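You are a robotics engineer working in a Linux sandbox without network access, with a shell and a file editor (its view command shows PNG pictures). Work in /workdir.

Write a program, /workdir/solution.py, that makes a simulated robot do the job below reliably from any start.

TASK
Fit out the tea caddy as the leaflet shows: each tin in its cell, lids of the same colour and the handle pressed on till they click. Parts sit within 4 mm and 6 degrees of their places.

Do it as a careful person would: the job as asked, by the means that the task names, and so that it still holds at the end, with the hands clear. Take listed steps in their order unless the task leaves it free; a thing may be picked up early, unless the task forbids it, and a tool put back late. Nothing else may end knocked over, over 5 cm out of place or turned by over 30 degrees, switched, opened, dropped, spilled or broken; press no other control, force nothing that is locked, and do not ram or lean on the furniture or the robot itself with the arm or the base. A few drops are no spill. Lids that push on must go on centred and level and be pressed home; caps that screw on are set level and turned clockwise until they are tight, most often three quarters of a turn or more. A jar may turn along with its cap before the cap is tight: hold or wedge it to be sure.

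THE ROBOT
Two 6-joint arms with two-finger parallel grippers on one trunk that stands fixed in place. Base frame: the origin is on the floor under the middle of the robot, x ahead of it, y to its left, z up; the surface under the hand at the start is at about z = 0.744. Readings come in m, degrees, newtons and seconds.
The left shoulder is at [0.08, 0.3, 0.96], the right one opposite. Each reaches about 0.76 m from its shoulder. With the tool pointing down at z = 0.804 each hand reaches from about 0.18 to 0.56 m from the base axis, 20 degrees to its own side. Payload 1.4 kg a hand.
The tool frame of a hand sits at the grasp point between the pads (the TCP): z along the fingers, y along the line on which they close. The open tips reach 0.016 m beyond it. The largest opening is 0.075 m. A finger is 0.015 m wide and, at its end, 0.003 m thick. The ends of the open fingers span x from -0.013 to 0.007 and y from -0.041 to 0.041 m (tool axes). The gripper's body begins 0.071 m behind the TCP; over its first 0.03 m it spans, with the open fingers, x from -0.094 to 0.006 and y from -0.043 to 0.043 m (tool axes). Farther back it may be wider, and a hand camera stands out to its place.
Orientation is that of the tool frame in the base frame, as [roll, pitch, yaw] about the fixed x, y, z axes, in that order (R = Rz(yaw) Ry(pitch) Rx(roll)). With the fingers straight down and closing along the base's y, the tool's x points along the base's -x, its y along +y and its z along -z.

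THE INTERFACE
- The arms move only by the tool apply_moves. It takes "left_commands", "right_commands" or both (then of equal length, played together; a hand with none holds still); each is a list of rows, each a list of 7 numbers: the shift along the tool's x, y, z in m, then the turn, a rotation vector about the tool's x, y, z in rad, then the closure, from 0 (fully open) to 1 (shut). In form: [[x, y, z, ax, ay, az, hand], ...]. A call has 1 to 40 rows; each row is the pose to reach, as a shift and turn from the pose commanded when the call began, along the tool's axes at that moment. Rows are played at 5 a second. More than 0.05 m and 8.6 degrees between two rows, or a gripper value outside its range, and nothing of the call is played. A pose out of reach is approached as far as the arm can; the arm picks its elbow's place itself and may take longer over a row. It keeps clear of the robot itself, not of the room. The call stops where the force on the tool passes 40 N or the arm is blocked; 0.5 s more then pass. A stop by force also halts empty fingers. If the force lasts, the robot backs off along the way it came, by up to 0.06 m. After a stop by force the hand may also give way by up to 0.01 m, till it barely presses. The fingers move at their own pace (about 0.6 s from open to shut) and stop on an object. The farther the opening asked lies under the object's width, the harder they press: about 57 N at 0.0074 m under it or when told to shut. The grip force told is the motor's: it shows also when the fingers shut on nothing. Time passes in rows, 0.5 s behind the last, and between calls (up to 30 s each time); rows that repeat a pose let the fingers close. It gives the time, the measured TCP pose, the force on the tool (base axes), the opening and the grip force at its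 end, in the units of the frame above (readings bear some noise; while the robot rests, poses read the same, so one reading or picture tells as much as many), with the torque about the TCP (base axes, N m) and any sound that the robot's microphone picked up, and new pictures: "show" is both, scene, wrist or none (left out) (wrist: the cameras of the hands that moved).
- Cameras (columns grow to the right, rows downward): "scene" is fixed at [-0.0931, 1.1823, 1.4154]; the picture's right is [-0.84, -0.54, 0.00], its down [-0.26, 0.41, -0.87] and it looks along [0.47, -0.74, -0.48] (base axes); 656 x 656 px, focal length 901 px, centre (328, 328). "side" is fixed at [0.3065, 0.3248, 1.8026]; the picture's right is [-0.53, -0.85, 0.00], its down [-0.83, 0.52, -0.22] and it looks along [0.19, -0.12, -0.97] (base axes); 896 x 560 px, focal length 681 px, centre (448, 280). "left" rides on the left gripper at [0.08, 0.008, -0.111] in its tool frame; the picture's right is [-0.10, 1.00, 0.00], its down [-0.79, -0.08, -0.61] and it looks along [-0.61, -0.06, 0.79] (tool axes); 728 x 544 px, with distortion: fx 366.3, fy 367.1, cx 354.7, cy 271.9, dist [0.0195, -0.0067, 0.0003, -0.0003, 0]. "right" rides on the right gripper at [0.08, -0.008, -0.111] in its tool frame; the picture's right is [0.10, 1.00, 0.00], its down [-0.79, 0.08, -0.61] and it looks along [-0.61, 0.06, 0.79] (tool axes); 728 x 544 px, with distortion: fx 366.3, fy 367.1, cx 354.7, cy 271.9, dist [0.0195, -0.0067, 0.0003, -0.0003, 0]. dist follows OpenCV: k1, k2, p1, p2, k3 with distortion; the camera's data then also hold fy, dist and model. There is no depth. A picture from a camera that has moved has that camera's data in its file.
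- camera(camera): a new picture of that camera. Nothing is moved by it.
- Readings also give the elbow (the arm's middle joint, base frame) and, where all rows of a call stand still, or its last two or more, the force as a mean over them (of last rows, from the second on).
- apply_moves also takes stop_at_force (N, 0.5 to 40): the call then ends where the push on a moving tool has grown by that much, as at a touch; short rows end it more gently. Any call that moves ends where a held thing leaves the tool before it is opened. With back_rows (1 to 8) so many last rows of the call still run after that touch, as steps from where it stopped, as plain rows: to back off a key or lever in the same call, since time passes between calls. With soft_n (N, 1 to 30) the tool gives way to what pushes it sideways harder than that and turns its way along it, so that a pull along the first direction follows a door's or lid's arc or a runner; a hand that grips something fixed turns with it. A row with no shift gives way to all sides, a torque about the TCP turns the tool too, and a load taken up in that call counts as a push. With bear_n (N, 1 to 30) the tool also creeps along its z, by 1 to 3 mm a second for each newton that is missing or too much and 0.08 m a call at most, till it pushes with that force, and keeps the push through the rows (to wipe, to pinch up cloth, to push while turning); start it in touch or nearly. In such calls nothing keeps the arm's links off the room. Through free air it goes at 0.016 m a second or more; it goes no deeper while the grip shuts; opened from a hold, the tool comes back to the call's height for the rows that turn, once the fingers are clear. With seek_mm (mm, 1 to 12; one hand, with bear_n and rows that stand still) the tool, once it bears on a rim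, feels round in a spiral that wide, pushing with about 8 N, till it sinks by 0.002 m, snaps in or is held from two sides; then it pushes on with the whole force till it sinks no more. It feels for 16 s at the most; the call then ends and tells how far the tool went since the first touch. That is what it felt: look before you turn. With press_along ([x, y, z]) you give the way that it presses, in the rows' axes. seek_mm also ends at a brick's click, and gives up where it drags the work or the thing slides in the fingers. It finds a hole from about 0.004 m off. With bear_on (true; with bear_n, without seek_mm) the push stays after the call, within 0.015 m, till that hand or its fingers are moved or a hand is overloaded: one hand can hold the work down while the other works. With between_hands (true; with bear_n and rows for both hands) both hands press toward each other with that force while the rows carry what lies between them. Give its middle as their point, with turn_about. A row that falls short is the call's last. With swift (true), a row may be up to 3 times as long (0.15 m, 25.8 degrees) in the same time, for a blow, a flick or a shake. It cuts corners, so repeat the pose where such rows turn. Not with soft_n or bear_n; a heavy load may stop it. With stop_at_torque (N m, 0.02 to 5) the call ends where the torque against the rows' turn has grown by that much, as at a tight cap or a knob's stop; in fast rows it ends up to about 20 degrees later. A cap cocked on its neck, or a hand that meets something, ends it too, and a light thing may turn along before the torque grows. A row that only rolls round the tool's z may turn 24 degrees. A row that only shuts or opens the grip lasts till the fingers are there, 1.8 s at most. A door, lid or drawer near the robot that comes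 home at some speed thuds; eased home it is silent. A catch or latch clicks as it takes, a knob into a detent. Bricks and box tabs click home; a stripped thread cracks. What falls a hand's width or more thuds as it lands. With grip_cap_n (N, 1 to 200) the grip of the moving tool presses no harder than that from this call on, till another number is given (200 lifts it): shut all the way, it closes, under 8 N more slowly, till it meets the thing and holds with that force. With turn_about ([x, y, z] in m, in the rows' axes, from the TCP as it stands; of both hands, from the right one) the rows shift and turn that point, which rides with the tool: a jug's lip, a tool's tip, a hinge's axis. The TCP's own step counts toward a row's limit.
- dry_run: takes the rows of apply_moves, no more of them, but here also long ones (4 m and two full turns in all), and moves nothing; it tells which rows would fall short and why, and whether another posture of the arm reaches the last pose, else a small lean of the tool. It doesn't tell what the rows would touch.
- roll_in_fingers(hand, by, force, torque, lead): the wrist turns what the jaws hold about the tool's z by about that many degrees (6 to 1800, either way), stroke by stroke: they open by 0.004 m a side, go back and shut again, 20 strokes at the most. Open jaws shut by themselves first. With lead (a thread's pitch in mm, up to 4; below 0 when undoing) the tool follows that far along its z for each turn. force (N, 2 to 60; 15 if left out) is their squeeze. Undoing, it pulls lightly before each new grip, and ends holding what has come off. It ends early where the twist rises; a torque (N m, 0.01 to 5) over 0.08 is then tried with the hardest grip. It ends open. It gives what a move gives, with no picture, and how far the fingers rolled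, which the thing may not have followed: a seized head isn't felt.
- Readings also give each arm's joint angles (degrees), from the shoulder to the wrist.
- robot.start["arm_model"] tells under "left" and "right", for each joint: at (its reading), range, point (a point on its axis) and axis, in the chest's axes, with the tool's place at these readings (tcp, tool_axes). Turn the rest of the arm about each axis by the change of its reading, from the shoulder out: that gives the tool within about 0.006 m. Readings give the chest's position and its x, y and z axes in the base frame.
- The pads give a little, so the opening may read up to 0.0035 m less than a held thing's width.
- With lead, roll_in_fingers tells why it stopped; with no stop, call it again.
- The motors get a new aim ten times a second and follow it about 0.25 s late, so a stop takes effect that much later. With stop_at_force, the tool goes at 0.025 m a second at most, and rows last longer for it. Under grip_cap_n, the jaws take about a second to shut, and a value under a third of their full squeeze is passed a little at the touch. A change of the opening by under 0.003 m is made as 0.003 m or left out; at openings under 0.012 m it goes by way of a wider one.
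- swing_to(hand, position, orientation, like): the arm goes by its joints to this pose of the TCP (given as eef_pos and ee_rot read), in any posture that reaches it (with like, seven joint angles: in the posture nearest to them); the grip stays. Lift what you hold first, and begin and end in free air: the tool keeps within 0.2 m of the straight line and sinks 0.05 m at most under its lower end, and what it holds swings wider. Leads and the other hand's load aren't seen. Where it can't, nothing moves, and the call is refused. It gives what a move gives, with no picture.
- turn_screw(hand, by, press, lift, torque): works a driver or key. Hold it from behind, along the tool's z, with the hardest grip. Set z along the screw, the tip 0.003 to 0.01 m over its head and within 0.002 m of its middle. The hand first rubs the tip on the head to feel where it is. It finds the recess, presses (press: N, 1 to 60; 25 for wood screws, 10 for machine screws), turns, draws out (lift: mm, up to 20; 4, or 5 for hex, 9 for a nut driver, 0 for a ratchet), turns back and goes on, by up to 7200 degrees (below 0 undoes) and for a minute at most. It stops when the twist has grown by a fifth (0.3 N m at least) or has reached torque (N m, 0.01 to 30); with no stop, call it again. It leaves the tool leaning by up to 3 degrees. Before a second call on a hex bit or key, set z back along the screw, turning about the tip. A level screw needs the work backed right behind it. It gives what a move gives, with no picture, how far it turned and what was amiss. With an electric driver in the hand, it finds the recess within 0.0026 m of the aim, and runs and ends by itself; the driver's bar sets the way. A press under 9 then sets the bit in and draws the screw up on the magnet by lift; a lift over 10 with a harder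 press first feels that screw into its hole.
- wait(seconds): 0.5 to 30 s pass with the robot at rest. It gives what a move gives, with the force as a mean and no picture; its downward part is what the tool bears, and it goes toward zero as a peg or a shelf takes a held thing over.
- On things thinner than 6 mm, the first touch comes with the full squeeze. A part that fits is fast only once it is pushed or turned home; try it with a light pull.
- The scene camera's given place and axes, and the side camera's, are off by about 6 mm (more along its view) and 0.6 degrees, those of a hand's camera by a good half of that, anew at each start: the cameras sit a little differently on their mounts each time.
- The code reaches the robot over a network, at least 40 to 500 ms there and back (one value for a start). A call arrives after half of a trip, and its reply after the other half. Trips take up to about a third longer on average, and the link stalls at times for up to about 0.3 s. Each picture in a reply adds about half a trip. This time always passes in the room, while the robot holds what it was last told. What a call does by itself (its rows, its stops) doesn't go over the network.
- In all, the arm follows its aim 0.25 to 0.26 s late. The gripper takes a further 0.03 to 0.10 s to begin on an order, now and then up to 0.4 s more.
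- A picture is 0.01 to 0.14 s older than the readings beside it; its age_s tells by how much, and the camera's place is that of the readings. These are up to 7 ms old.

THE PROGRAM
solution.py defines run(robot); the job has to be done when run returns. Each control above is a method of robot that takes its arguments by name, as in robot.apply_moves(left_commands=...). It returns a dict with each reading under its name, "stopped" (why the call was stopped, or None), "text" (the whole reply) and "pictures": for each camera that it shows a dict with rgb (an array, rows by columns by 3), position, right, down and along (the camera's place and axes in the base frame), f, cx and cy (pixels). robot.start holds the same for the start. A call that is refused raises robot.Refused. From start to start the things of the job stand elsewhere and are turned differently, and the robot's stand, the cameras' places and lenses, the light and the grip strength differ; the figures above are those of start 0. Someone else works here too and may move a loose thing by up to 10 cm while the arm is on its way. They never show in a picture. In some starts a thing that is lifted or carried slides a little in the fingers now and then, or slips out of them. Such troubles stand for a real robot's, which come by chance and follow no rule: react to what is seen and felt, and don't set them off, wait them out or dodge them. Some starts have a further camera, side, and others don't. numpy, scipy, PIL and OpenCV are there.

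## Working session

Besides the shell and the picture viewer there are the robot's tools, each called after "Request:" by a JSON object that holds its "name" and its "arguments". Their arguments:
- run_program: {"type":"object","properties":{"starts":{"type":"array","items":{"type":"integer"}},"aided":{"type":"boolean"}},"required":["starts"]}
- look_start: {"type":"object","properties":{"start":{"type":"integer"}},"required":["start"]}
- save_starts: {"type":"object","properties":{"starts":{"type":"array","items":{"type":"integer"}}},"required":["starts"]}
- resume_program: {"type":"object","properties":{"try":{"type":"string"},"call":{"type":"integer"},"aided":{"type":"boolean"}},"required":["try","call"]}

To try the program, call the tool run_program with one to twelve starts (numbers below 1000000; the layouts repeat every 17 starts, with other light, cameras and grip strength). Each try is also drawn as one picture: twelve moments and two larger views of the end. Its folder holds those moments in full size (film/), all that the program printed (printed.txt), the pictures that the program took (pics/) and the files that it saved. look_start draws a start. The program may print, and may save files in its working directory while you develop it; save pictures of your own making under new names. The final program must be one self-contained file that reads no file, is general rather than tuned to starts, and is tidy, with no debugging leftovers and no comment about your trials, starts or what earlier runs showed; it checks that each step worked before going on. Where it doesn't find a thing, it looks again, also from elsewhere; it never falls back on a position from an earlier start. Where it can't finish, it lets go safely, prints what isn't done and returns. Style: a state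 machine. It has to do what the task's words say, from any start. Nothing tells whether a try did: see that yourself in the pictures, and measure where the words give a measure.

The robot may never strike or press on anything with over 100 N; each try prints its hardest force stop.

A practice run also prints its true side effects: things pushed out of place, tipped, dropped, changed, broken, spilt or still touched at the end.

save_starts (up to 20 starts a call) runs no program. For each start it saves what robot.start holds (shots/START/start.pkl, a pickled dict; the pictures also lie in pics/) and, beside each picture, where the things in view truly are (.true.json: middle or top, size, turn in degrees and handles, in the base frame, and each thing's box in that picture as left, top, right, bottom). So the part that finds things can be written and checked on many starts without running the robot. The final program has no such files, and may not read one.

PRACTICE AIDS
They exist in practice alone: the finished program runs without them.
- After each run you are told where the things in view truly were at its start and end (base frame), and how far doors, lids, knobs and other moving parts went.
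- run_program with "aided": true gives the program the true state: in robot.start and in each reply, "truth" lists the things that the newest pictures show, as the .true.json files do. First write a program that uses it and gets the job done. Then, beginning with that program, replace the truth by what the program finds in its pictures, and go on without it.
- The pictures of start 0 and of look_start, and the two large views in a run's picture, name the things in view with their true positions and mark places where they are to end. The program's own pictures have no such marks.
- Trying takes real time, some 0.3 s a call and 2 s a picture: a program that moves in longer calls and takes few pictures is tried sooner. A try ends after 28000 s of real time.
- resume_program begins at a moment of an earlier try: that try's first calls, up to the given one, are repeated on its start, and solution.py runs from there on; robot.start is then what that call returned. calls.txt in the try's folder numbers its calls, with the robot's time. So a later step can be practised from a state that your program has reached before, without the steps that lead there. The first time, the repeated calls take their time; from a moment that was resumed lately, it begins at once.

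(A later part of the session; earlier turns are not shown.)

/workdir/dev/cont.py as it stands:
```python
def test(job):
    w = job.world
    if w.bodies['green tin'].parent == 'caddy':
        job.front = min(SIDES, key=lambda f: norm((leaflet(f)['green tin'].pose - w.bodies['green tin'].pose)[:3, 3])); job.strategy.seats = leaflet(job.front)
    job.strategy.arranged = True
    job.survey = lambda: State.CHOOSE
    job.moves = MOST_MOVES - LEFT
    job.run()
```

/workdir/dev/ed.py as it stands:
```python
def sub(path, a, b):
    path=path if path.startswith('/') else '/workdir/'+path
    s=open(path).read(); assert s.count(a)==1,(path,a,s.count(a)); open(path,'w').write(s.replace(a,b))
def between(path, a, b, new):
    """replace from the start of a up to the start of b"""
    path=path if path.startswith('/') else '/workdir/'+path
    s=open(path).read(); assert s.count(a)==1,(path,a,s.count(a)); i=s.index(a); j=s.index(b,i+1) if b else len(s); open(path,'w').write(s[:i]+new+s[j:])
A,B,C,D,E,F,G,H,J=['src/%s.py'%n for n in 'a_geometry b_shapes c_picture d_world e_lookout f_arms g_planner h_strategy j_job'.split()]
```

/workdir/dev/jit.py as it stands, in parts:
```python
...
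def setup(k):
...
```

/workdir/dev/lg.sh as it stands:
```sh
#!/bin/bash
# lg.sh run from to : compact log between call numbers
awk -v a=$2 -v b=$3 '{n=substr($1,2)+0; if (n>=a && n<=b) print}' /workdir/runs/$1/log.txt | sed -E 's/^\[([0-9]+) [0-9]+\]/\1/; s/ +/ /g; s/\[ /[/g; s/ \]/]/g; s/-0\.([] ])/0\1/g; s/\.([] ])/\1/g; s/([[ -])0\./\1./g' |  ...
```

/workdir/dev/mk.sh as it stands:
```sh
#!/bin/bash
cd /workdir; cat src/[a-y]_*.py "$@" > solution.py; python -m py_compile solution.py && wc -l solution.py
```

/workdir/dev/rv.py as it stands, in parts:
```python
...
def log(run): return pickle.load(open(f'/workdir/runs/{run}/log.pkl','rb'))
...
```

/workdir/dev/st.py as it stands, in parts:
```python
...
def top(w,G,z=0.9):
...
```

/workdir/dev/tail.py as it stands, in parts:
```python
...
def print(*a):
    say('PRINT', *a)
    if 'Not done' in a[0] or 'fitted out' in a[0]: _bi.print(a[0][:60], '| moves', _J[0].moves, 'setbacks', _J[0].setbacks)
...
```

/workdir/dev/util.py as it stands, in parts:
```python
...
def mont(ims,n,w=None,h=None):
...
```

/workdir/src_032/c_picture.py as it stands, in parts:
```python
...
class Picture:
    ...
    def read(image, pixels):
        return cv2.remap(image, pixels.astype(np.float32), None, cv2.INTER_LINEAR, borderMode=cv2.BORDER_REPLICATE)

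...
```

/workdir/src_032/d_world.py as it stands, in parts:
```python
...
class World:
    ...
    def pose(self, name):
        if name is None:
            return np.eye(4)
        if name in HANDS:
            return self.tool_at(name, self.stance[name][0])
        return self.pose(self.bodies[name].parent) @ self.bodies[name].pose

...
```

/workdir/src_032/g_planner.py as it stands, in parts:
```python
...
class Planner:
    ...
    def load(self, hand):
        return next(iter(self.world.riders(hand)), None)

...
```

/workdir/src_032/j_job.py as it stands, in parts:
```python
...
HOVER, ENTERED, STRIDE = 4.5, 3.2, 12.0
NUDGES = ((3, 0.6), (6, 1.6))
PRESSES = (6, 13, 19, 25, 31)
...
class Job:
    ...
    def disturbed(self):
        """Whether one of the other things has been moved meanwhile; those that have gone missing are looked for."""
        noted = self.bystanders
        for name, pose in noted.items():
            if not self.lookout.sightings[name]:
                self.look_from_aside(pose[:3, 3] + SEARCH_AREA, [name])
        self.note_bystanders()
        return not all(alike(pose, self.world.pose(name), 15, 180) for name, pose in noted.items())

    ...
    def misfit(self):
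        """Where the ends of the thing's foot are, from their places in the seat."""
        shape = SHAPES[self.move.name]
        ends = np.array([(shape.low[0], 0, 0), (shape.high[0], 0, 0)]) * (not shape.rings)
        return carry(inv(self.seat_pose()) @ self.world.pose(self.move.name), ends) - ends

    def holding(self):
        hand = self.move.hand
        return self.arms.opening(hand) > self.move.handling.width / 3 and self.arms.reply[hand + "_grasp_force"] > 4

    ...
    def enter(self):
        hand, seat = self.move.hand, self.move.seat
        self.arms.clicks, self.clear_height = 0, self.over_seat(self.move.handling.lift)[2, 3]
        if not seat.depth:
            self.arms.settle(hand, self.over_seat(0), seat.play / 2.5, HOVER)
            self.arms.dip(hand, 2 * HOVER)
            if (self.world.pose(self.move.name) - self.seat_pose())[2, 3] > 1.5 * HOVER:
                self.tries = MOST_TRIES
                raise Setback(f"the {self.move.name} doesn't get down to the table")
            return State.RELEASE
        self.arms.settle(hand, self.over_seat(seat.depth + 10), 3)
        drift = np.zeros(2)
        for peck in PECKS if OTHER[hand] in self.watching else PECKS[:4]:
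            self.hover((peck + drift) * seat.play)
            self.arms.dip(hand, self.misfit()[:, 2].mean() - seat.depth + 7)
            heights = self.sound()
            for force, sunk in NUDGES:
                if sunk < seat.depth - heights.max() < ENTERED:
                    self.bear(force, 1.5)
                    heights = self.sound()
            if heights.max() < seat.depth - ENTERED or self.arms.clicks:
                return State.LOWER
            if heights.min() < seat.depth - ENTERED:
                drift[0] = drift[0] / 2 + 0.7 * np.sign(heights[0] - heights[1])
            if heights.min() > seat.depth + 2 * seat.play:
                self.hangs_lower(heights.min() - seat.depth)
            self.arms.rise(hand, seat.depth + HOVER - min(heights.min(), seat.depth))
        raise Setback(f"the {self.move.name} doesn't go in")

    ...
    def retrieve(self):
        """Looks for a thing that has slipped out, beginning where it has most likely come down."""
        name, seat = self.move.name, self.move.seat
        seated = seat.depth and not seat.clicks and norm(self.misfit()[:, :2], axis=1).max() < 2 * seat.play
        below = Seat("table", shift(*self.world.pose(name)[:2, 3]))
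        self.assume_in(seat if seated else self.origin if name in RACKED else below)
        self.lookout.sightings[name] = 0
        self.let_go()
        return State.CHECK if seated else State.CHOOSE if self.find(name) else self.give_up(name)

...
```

```bash
cd /workdir; export OMP_NUM_THREADS=1; cat > dev/pecks.py <<'E'
"""misfit after each peck; in the frame of the seat, with y flipped so that + is away from the robot"""
import pickle,numpy as np,glob,re,sys
np.set_printoptions(precision=1,suppress=True,linewidth=250)
for d in sorted(glob.glob('/workdir/runs/0[2-9][0-9]_*')):
    if int(d[14:17])<int(sys.argv[1]): continue
    try: T=open(d+'/log.txt').read().split('\n')
    except Exception: continue
    out=[];on=False
    for i,l in enumerate(T):
        if '== MOVE' in l:
            on=sys.argv[2] in l and '-> caddy' in l
            if on: head=re.sub(r'cost \S+ |from.*to |-> caddy ','',l.split('MOVE ')[1].split(sys.argv[2])[1])
        if on and '  dip' in l and 'look' in T[i+1]:
            v=[float(x) for x in re.findall(r'-?\d+\.\d*',T[i+1])]
            if len(v)==8: out.append('%.1f,%.1f/%.1f%s'%((v[0]+v[3])/2,v[1],v[4],'*' if max(v[2],v[5])<17.5 else '~' if min(v[2],v[5])<17.5 else ''))
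    if out and len(out)>=int(sys.argv[3]): print(d[14:].replace('start',''),head,' '.join(out).replace('0.','.'))
E
python dev/pecks.py 25 handle 2; python dev/pecks.py 25 handle 1 | wc -l; grep -n "def handle" -A22 src/b_shapes.py; grep -n "def caddy" -A26 src/b_shapes.py
```

```text
025_0  left tilt 50 [513. 182.] -4.1,-1.0/1.8 .2,1.6/.9 .4,1.0/.6*
025_1  left tilt 40 [520. 357.] .7,-1.1/-1.3 .3,-.4/.2*
025_9  right tilt 45 [473.  76.] .5,1.6/-.0 -.3,-.5/.3
028_36  left tilt 50 [490. 167.] -.6,-.6/.4~ .5,.4/.5*
029_101  right tilt 40 [512.   8.] -.2,.4/-.3 -.7,.9/1.3*
029_102  left tilt 50 [517. 188.] .4,.7/.1 -.0,.2/-.1 .0,1.2/1.2 -.1,-.0/.0
029_106  left tilt 45 [491. 126.] .6,1.1/.4 .6,.9/.4 .2,-.2/.3*
029_109  right tilt 30 [470.  25.] -.4,-.4/-.1 -.6,-.9/.1*
029_111  right tilt 45 [481.  77.] 1.2,2.0/1.9 -.1,.8/.6*
031_113  right tilt 50 [495. 174.] .0,-.5/-.2 -.8,-.3/.6~
031_114  left tilt 50 [530. 147.] 1.2,.9/1.5 .1,-.3/.4 .3,-.3/-.3*
031_118  right tilt 45 [519.   6.] -.2,.2/.1 .3,-.1/.1 -.8,-.3/1.1*
031_122  right tilt 30 [409.   5.] .5,-.1/-.0 -.6,-.9/-.3*
031_97  left tilt 50 [526. 150.] .2,.3/.5 .4,.2/.4*
032_125  right tilt 10 [456.  -6.] -.6,.2/-.3 .5,.1/-1.0 -.2,1.5/.5 -.1,-.0/-.9 .7,.2/.3 -1.1,.0/-.4 .7,-.9/-.9 -.6,1.5/1.2 .6,.8/1.2 -.7,-.2/-.1 -.4,-.5/.6
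032_126  right tilt 45 [527.  45.] -.4,-.1/-.6 -.2,-.3/-.4 -.2,1.2/1.3 -.1,-.5/-.4 .5,.7/.9 -1.2,-.1/-.7 .3,-.5/-.6 -.8,1.3/1.1 .3,1.6/1.7 -.3,-.7/-1.3 .1,.1/-.6 -.4,-.0/-.2*
032_128  right tilt 35 [438.  82.] -1.4,.9/1.4 -.2,-.5/.0 -.5,.9/.8 .2,-.1/-.4 .7,-.1/.2 -1.0,-.5/-.3
55
133:def handle_shape():
134-    legs = [box((side * 96.7, side * 100.7), 8, (0, GRIP_HEIGHT + 2)) for side in SIDES]
135-    bar, grip = (box(x, y, (GRIP_HEIGHT - z, GRIP_HEIGHT + z)) for x, y, z in ((100.7, 8, 2), (49.3, 8.9, 6.4)))
136-    return Shape([*legs, bar, grip], [line for solid in (*legs, bar, grip) for line in wires(solid)],
137-                 paint={"brown": np.vstack([grid(range(-44, 45, 11), (-8.9, 8.9), [GRIP_HEIGHT]),
138-                                            grid(range(-44, 45, 11), [0], [GRIP_HEIGHT + 6.4])])})
139-
140-
141-def tin_shape(colour):
142-    body = drum((25.2, 0), (25.2, 60.5), (23.6, 61.6))
143-    neck = drum((23.6, 61.6), (23.6, 68), (22, TIN_HEIGHT))
144-    return Shape([body, neck], rings=[(25.2, 1), (25.2, 40.3), (25.2, 58.6), (23.6, 61.6), (21.75, TIN_HEIGHT)],
145-                 flanks=[(25.2, 1, 58)], paint={colour: drum((25.2, 6), (25.2, 20), (25.2, 34))})
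146-
147-
148-def lid_shape(colour):
149-    return Shape([drum((25.7, 0), (25.7, 12.7), (24.3, LID_HEIGHT))], rings=[(25.5, 0), (25.6, 12.7)],
150-                 brows=[(24.4, LID_HEIGHT)], flanks=[(25.7, 0, 11), (25.7, 0, 12)],
151-                 paint={colour: drum((22, LID_HEIGHT), (12, LID_HEIGHT), (25.7, 7))})
152-
153-
154-def gripper_shape(opening):
155-    """A finger's corners are given as x, the distance behind the pad's face, and z."""
94:def caddy_shape():
95-    length, width, inner_length, inner_width, groove, depth = 105.0, 64.5, 86.4, 56.9, 3.15, 3.5
96-    solids = [box(length, width, (0, FLOOR))]
97-    lines = wires(box(length, width, (0, RIM))) + wires(box(inner_length, inner_width, (FLOOR, FLOOR)))
98-    for side in SIDES:
99-        solids += [box(length, (side * inner_width, side * width), (0, RIM)),
100-                   box((side * inner_length, side * length), width, (0, RIM))]
101-        lines += wires(box((side * 96.0, side * 101.4), 8.8, (RIM, RIM)))
102-        along = [-inner_length, *(x * PITCH / 2 + dx * groove for x, dx in product(SIDES, SIDES)), inner_length]
103-        across = [-inner_width, -groove, groove, inner_width]
104-        for stops, inward in (([(x, side * inner_width, RIM) for x in along], (0, side * depth, 0)),
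105-                              ([(side * inner_length, y, RIM) for y in across], (side * depth, 0, 0))):
106-            stops = np.array(stops)
107-            lines += [*stops.reshape(-1, 2, 3), *(stops[1:-1] + inward).reshape(-1, 2, 3)]
108-            lines += [(stop, (*stop[:2], FLOOR)) for stop in stops[1:-1]]
109-    return Shape(solids, lines, paint={"wood": grid(range(-96, 97, 32), range(-60, 61, 30), [RIM])})
110-
111-
112-def rack_shape():
113-    plate = box(108.1, (-95.9, 56.2), (0, RACK_TOP))
114-    paint = {"wood": grid(range(-54, 55, 18), (-80, -40, 0), [RACK_FLOOR + DIVIDER_HEIGHT]),
115-             "dark": np.vstack([grid((-100, -80, 80, 100), range(-88, -20, 20), [RACK_TOP]),
116-                                grid(range(-60, 61, 30), [-90], [RACK_TOP])])}
117-    return Shape([plate], wires(plate) + wires(box(102, (31.3, 49.2), (RACK_TOP, RACK_TOP))), paint=paint)
118-
119-
120-def divider_shape(length, notches, web):
```

```bash
cd /workdir; export OMP_NUM_THREADS=1; f() { dev/lg.sh $1 $2 $3 130 | grep -E "MOVE|dip|look|push|PRINT|snap" | cut -c1-110 | sed 's/ca ra ha//; s/ca ha//'; }; f 032_start125 680 711; echo;  f 032_start128 590 612; cat dev/zv.py | head -20
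```

```text
682 look lr ca 10 [-1.1 -.7 24.8 -1.1 .1 25.1] lean [-.1 -.5]
684 look lr ca 10 [-.6 .1 24.8 -.6 .6 25] lean [-.1 -.5]
685 dip [-.8 -1.3 19.3 -.8 -.7 19.6] lean [-.1 0]
686 look lr  11 [-.7 -.2 20.5 -.7 -.1 20.5] lean [0 -.1]
687 PRINT ENTER: the handle doesn't go in
691 look lr  12 [-.5 .7 37.5 -.5 1.5 37.2] lean [.1 -.5]
696 look lr  12 [-.5 .2 23.3 -.5 1.3 23.2] lean [0 -.2]
697 dip [-.3 -.7 19.2 -.3 .4 19.3] lean [0 .2]
698 look lr  12 [-.4 -.5 19.8 -.4 .6 19.7] lean [0 .2]
699 push [0 0 -3] felt [-3.3, -1.2, .0] [1.3 -1.5 10.7 1.3 -1.2 12.2] lean [-.4 .9]
700 look lr  12 [.6 -.6 10.6 .6 -.7 11.7] lean [-.3 .8]
702 look lr  12 [.2 -.6 2.6 .2 -.6 2.8] lean [-.1 -.2]
703 push [0 0 -6] felt [2.2, 1.0, 8.1] [1.2 -2.2 -.8 1.2 -2.1 .4] lean [-.3 .1]
704 REPLY None ['heard: snap']
704 push [0 0 -13] felt [-1.0, -1.1, 15.4] [1.6 -2.1 -4.1 1.6 -2.2 -2.4] lean [-.5 0]
705 push [0 0 0] felt [-2.9, -3.0, .8] [-.4 .5 -.2 -.4 .2 -.1] lean [0 -.5]
708 look rl  12 [.1 -.8 .7 .1 .1 1.1] lean [-.1 .1]
711 look lrs ca ra yeL orL puL puT ha 7 
711 PRINT The caddy is fitted out.

593 look lr  13 [0 -1.6 23.9 0 -1.9 24.3] lean [-.1 .4]
596 look lr  13 [.6 -.3 23.6 .6 .1 24.2] lean [-.2 .5]
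600 look lr  13 [.1 -1.3 25.1 .1 -1.4 26.4] lean [-.4 .6]
601 dip [-1.5 -.2 19.6 -1.5 0 19.2] lean [.1 .2]
602 look lr  13 [-1 -.5 19.7 -1 -.3 19.5] lean [.1 .2]
603 push [0 0 -3] felt [-2.3, -2.3, .9] [-3.1 .5 10.7 -3.1 1.5 8.1] lean [.8 -.3]
604 look lr  13 [-.9 -.3 9.3 -.9 1.2 8.8] lean [.2 -.2]
606 look lr  13 [-.6 -.3 1.8 -.6 .2 2.2] lean [-.1 -.1]
607 push [0 0 -6] felt [2.0, 2.3, 10.0] [-2.6 -.4 1.6 -2.6 .1 .6] lean [.3 -.1]
608 REPLY None ['heard: snap']
608 push [0 0 -13] felt [-.3, 1.4, 15.2] [-5.9 .6 -.5 -6 1 -3.5] lean [.8 -.1]
609 push [0 0 0] felt [-1.0, -1.3, .3] [-.1 -1.3 .9 -.1 -.1 1.6] lean [-.2 0]
612 look rl  13 [-.3 .6 1.3 -.3 -1.1 .5] lean [.2 0]
612 == MOVE rack right -> table cost 2.8 tilt 10 from [490 -152] to [565 -155]
"""zv.py run:call:cam[:name[:flag]] ... zoomed overlay about a thing (default: the held one); flag n = no overlay, 0 = before study"""
import sys; sys.path.insert(0,'/workdir/dev')
from rv import *
ims=[];N=len(sys.argv)-1;W,Hh=(640,430) if N<5 else (480,330)
for a in sys.argv[1:]:
    run,n,c,nm,o=(a.split(':')+['',''])[:5];run=full(run);n=next(e['n'] for e in log(run)[int(n):] if 'world' in e);w,L=rebuild(log(run)[n]['world'])
    name=next(k for k in SHAPES if k in w.bodies and (''.join(x[:2] for x in k.split())==nm if nm else w.bodies[k].parent in HANDS))
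    hand=w.bodies[name].parent;p=picture(run,n,{'h':hand,'o':OTHER.get(hand),**CAM}[c]);m=w.match(p,name)
    print(a,n,'%.2f/%.2f/%.0f'%(m.score,m.share,m.surprise),end='; ')
    if not o: L.study(p)
    s=SHAPES[name];u=p.project(carry(w.relation(p.camera,name)[0],box(*zip(s.low,s.high)))).clip(0,p.size);mid=(u.max(0)+u.min(0))/2;half=max(np.ptp(u[:,0])*.62,np.ptp(u[:,1])*.62*W/Hh,70)
    z=3;im=overlay(w,p,['x'] if o=='n' else None,z)
    im=cv2.resize(cv2.getRectSubPix(im,(int(2*half*z),int(2*half*z*Hh/W)),tuple(mid*z)),(W,Hh),interpolation=cv2.INTER_AREA)
    if p.hand: im=im[::-1,::-1].copy()
    cv2.putText(im,a,(5,20),0,.5,(0,0,255),1);ims.append(im)
cv2.imwrite('/workdir/v/a.png',mont(ims,min(N,2 if N<5 else 3),W,Hh))
```

```bash
cd /workdir; export OMP_NUM_THREADS=1; python - <<'E'
import glob,re,numpy as np,collections
R=collections.defaultdict(list);U=collections.defaultdict(list)
def vec(l):
    v=[float(x) for x in re.findall(r'-?\d+\.\d*',l)]
    return np.array(v[:-2]).reshape(-1,3) if len(v) in (5,8) else None
for d in sorted(glob.glob('/workdir/runs/0[2-9][0-9]_*')):
    if int(d[14:17])<25: continue
    try: T=open(d+'/log.txt').read().split('\n')
    except Exception: continue
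    for i,l in enumerate(T):
        if '== MOVE' in l:
            k=next((k for k in ('divider','handle','lid','tin') if k in l.split('->')[0]),None); depth=dict(divider=38,handle=20.5,lid=9.6,tin=38).get(k)
        if '  dip' in l and 'look' in T[i+1] and vec(T[i+1]) is not None:
            v=vec(T[i+1]); s=depth-v[:,2].max(); m=np.linalg.norm(v[:,:2],axis=1).max()
            if 'push' in T[i+2] and 'look' in T[i+3]:
                u=vec(T[i+3]); R[k].append((m,'%.1f/%.1f%s'%(m,s,'*' if depth-u[:,2].max()>3.2 else '~' if np.ptp(u[:,2])>3 else '')))
            elif -1.5<s<3.2 and np.ptp(v[:,2])<2.5: U[k].append(round(m,1))
for k in R: print(k,' '.join(x[1] for x in sorted(R[k])).replace('0.','.'))
for k in U: print('unnudged',k,' '.join(map(str,sorted(U[k]))))
E
```

```text
divider .2/1.5* .3/.7* .4/1.3* .4/2.2* .4/1.0* .4/1.5* .4/1.8* .4/2.4* .4/2.7* .4/.6* .5/.7* .5/1.7* .5/3.1* .5/3.1* .5/1.7* .5/1.5* .5/1.9* .6/1.4* .6/1.7* .6/.7* .6/1.2* .6/1.3* .6/1.6* .6/1.3* .6/1.2* .6/3.2* .6/.8* .6/1.3* .6/1.4* .6/1.8* .7/.8* .7/.9* .7/1.2* .7/1.2* .7/1.8* .7/1.1* .7/1.3* .7/1.3* .7/1.6* .7/1.8* .7/2.3* .7/3.0* .8/1.4* .8/1.4* .8/1.5* .8/1.6* .8/1.1* .8/1.2* .8/2.9* .8/1.2 .8/1.2* .8/1.5* .8/1.5* .8/1.6* .8/1.2* .8/1.2* .8/1.2* .8/1.3* .8/1.4* .9/.7* .9/1.2* .9/1.3* .9/2.5* .9/1.1* .9/1.4* .9/1.5* .9/1.6* .9/2.9* .9/3.0* .9/.9* .9/1.4* .9/1.5* .9/1.6* .9/1.7* .9/1.8* .9/2.1* .9/2.3* .9/1.1* .9/1.0* 1.0/1.2* 1.0/3.1* 1.0/1.6* 1.0/1.3* 1.0/1.5* 1.0/2.3* 1.0/2.8* 1.1/1.7* 1.1/1.5* 1.1/1.5* 1.1/1.0* 1.2/1.2* 1.2/1.7* 1.2/3.1* 1.2/2.1* 1.3/.8* 1.4/1.0* 1.6/.8 1.6/.9* 2.0/2.0* 2.8/1.3
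tin .2/1.2* .5/2.1* .6/1.5* .6/2.9* .6/1.2* .6/1.7 .6/2.3* .9/2.7* 1.0/1.8* 1.1/2.2* 1.1/2.5 1.2/2.4* 1.2/1.5* 1.2/1.8* 1.2/2.0 1.2/2.7* 1.3/2.7* 1.3/3.1* 1.3/1.3* 1.4/2.9* 1.4/2.7* 1.5/2.7* 1.5/2.9* 1.6/2.2* 1.6/2.0 1.7/2.2* 1.8/1.7 1.8/1.9 1.8/2.9* 1.9/2.0* 1.9/2.3 2.0/2.6* 2.0/1.5* 2.1/2.8* 2.2/3.0* 2.3/1.8 2.3/.7* 2.3/3.0* 2.6/2.2 3.0/2.6* 3.1/1.6 3.2/2.4 3.3/2.5 3.6/1.5 4.0/.9 4.1/1.3 4.5/.9 4.9/1.5
lid .1/1.8* .1/2.3* .2/2.2* .2/2.5* .2/2.7* .2/2.2* .2/2.9* .2/3.0* .3/2.3* .3/2.7* .3/1.7* .3/2.3* .3/2.6* .3/1.7* .4/2.4* .4/2.6* .4/2.7* .4/2.9* .4/2.7* .4/2.8* .4/1.6* .4/2.0* .4/2.5* .4/2.9* .4/1.6* .4/2.3* .4/3.0* .4/3.0* .5/1.3 .5/1.7* .5/1.7* .5/2.0* .5/2.2* .5/2.3* .5/2.4* .5/2.7* .5/2.8* .5/2.8* .5/2.9* .5/2.3* .5/2.4* .5/2.8* .5/3.1* .5/2.0* .5/2.3* .5/2.3* .5/2.5* .5/2.5* .5/3.0* .6/2.4* .6/3.0* .6/2.4* .6/2.9* .6/3.1* .6/2.5* .6/1.8* .6/2.4* .6/2.6* .6/2.2* .6/2.3* .6/2.4* .6/2.7* .7/1.8* .7/2.7* .7/2.3* .7/1.7* .7/2.2* .7/2.6* .7/2.6* .7/2.9* .7/1.8* .7/2.1* .8/1.0 .8/2.3* .8/2.6* .8/2.1* .8/2.4* .8/.9* .8/2.2* .8/3.1* .8/.9* .8/2.4* .8/1.9* .8/2.4* .8/2.8* .9/1.4* .9/2.1* .9/2.3* .9/2.5* .9/1.1* .9/1.9* .9/1.2* .9/3.1* .9/1.4* 1.0/1.8* 1.0/2.1* 1.0/1.5 1.1/3.0* 1.1/1.9* 1.1/.8 1.1/2.0* 1.1/2.7* 1.2/2.2* 1.3/2.3* 1.4/1.0* 1.6/1.5 1.7/1.1 1.7/1.9* 1.8/1.9 2.0/1.3 2.0/.8 2.3/.8
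handle .1/.9* .3/3.1* .4/2.6* .6/1.1* .6/1.9* .7/.7* .9/3.2* 1.0/2.5* 1.0/2.9* 1.0/1.1* 1.1/.8* 1.1/1.5* 1.3/3.0*
unnudged handle 0.2 0.3 0.3 0.4 0.4 0.4 0.4 0.5 0.5 0.5 0.5 0.5 0.6 0.6 0.6 0.7 0.7 0.7 0.7 0.7 0.8 0.8 0.9 1.0 1.0 1.1 1.1 1.1 1.2 1.2 1.3 1.3 1.3 1.3 1.4 1.5 1.5 1.5 1.6 1.7 1.7 2.0 2.3
unnudged divider 0.3 0.3 0.4 0.4 0.4 0.4 0.6 0.8 1.1 1.2 1.2 1.3 1.4 1.6 1.7 1.7 1.9 1.9 2.0 2.1 2.1 2.2 2.2 2.9 3.1 3.2
unnudged lid 0.2 0.3 0.4 0.4 0.5 1.3 1.5 2.1 3.0 3.0 4.3
```

```bash
cd /workdir/dev; python - <<'E'
from ed import *
sub(J,'NUDGES = ((3, 0.6), (6, 1.6))','NUDGES = ((3, -1.5), (6, 1.6))')
sub(J,'''                if sunk < seat.depth - heights.max() < ENTERED:
''','''                if sunk < seat.depth - heights.max() < ENTERED and self.off_centre() < seat.play + 0.9:
''')
sub(J,'''    def holding(self):''','''    def off_centre(self):
        return norm(self.misfit()[:, :2], axis=1).max()

    def holding(self):''')
sub(J,"norm(self.misfit()[:, :2], axis=1).max() < 2 * seat.play","self.off_centre() < 2 * seat.play")
E
cd ..; export OMP_NUM_THREADS=1; dev/mk.sh dev/tail.py; python - <<'E'
import pickle,numpy as np
np.set_printoptions(precision=0,suppress=True,linewidth=200)
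L=pickle.load(open('runs/032_start129/log.pkl','rb'))
for n in (671,675,678,680,681,684,687,689,690,692): print(n,*[L[n]['poses'][k][:3,3] for k in ('blue lid','rack','caddy')])
E
cat > /tmp/j.py <<'E'
import sys; sys.path.insert(0,'/workdir/dev')
from jit import *
from st import top
ims=[]
for k in (36,75,51,55,101,102):
    w,G=setup(k);im=top(w,G,0.5);cv2.putText(im,str(k),(5,20),0,.6,(0,0,255),2);ims.append(im);print(k,w.pose('red lid')[:3,3].round(),w.pose('green tin')[:3,3].round())
cv2.imwrite('/workdir/v/a.png',mont(ims,3,550,350))
E
python /tmp/j.py
```

```text
2395 solution.py
671 [ 794. -161.  742.] [ 561. -169.  742.] [463.  74. 742.]
675 [ 806. -143.  742.] [ 561. -169.  742.] [463.  74. 742.]
678 [ 806. -146.  742.] [ 561. -169.  742.] [468.  82. 742.]
680 [ 794. -158.  742.] [ 561. -169.  742.] [463.  74. 742.]
681 [ 794. -158.  742.] [ 561. -169.  742.] [463.  74. 742.]
684 [ 807. -150.  742.] [ 561. -169.  742.] [463.  74. 742.]
687 [ 806. -150.  742.] [ 561. -169.  742.] [470.  81. 742.]
689 [ 794. -159.  742.] [ 562. -169.  742.] [463.  74. 742.]
690 [ 794. -159.  742.] [ 562. -169.  742.] [463.  74. 742.]
692 [ 795. -159.  742.] [ 563. -170.  742.] [463.  74. 742.]
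36 [187. 222. 736.] [240. 450. 736.]
75 [204. 192. 734.] [308. 354. 734.]
51 [446.  80. 733.] [459. 247. 733.]
55 [404. 421. 739.] [712. 708. 739.]
101 [330. 220. 745.] [433. 383. 745.]
102 [198. 215. 734.] [300. 378. 734.]
```

View /workdir/v/a.png

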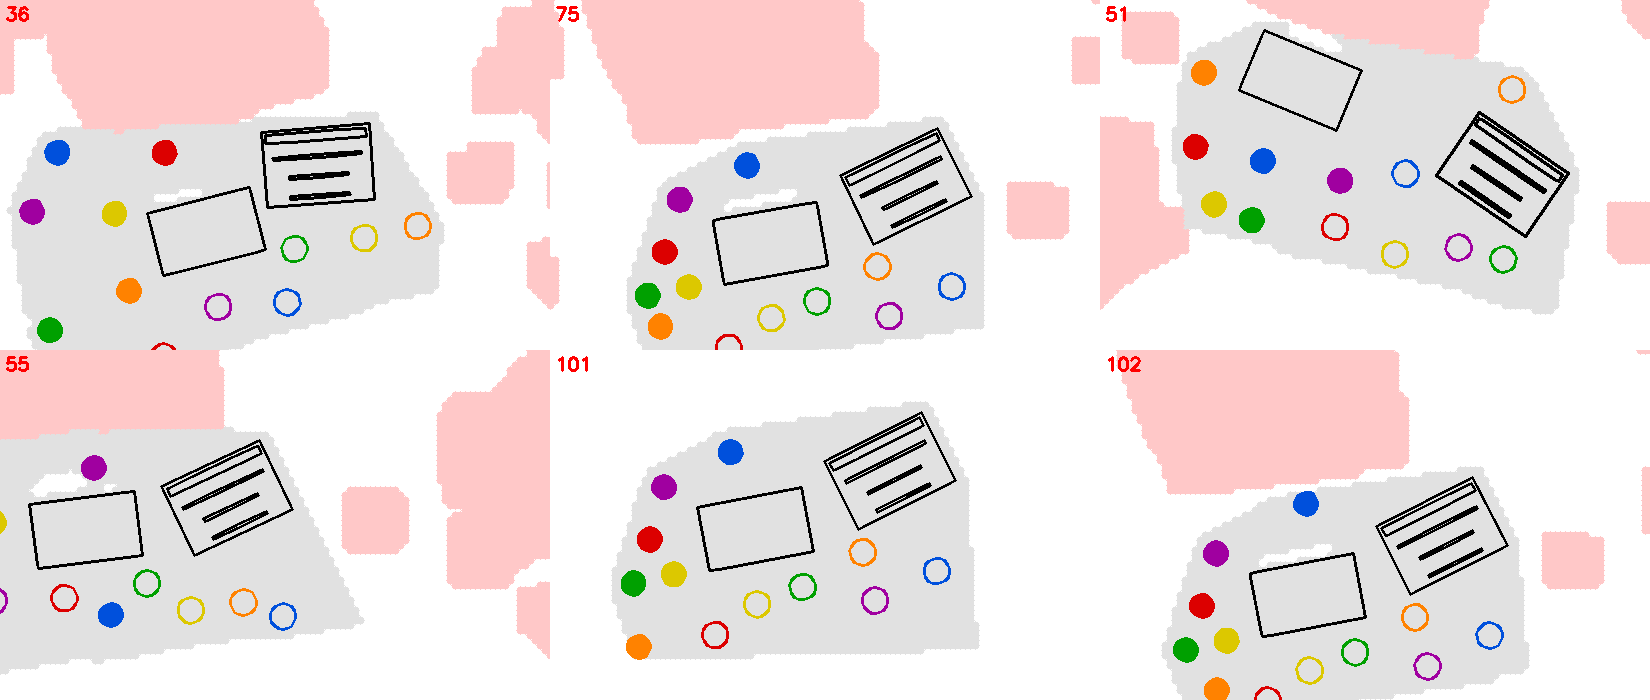

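```bash
cd /workdir; export OMP_NUM_THREADS=1; sed -i 's/alike(pose, self.world.pose(name), 15, 180)/alike(pose, self.world.pose(name), 25, 180)/' src/j_job.py; dev/mk.sh dev/tail.py && timeout 550 python dev/fake.py 33 | tail -1; cp -r src src_035
```

```text
2395 solution.py
[353 751] PRINT The caddy is fitted out.
```

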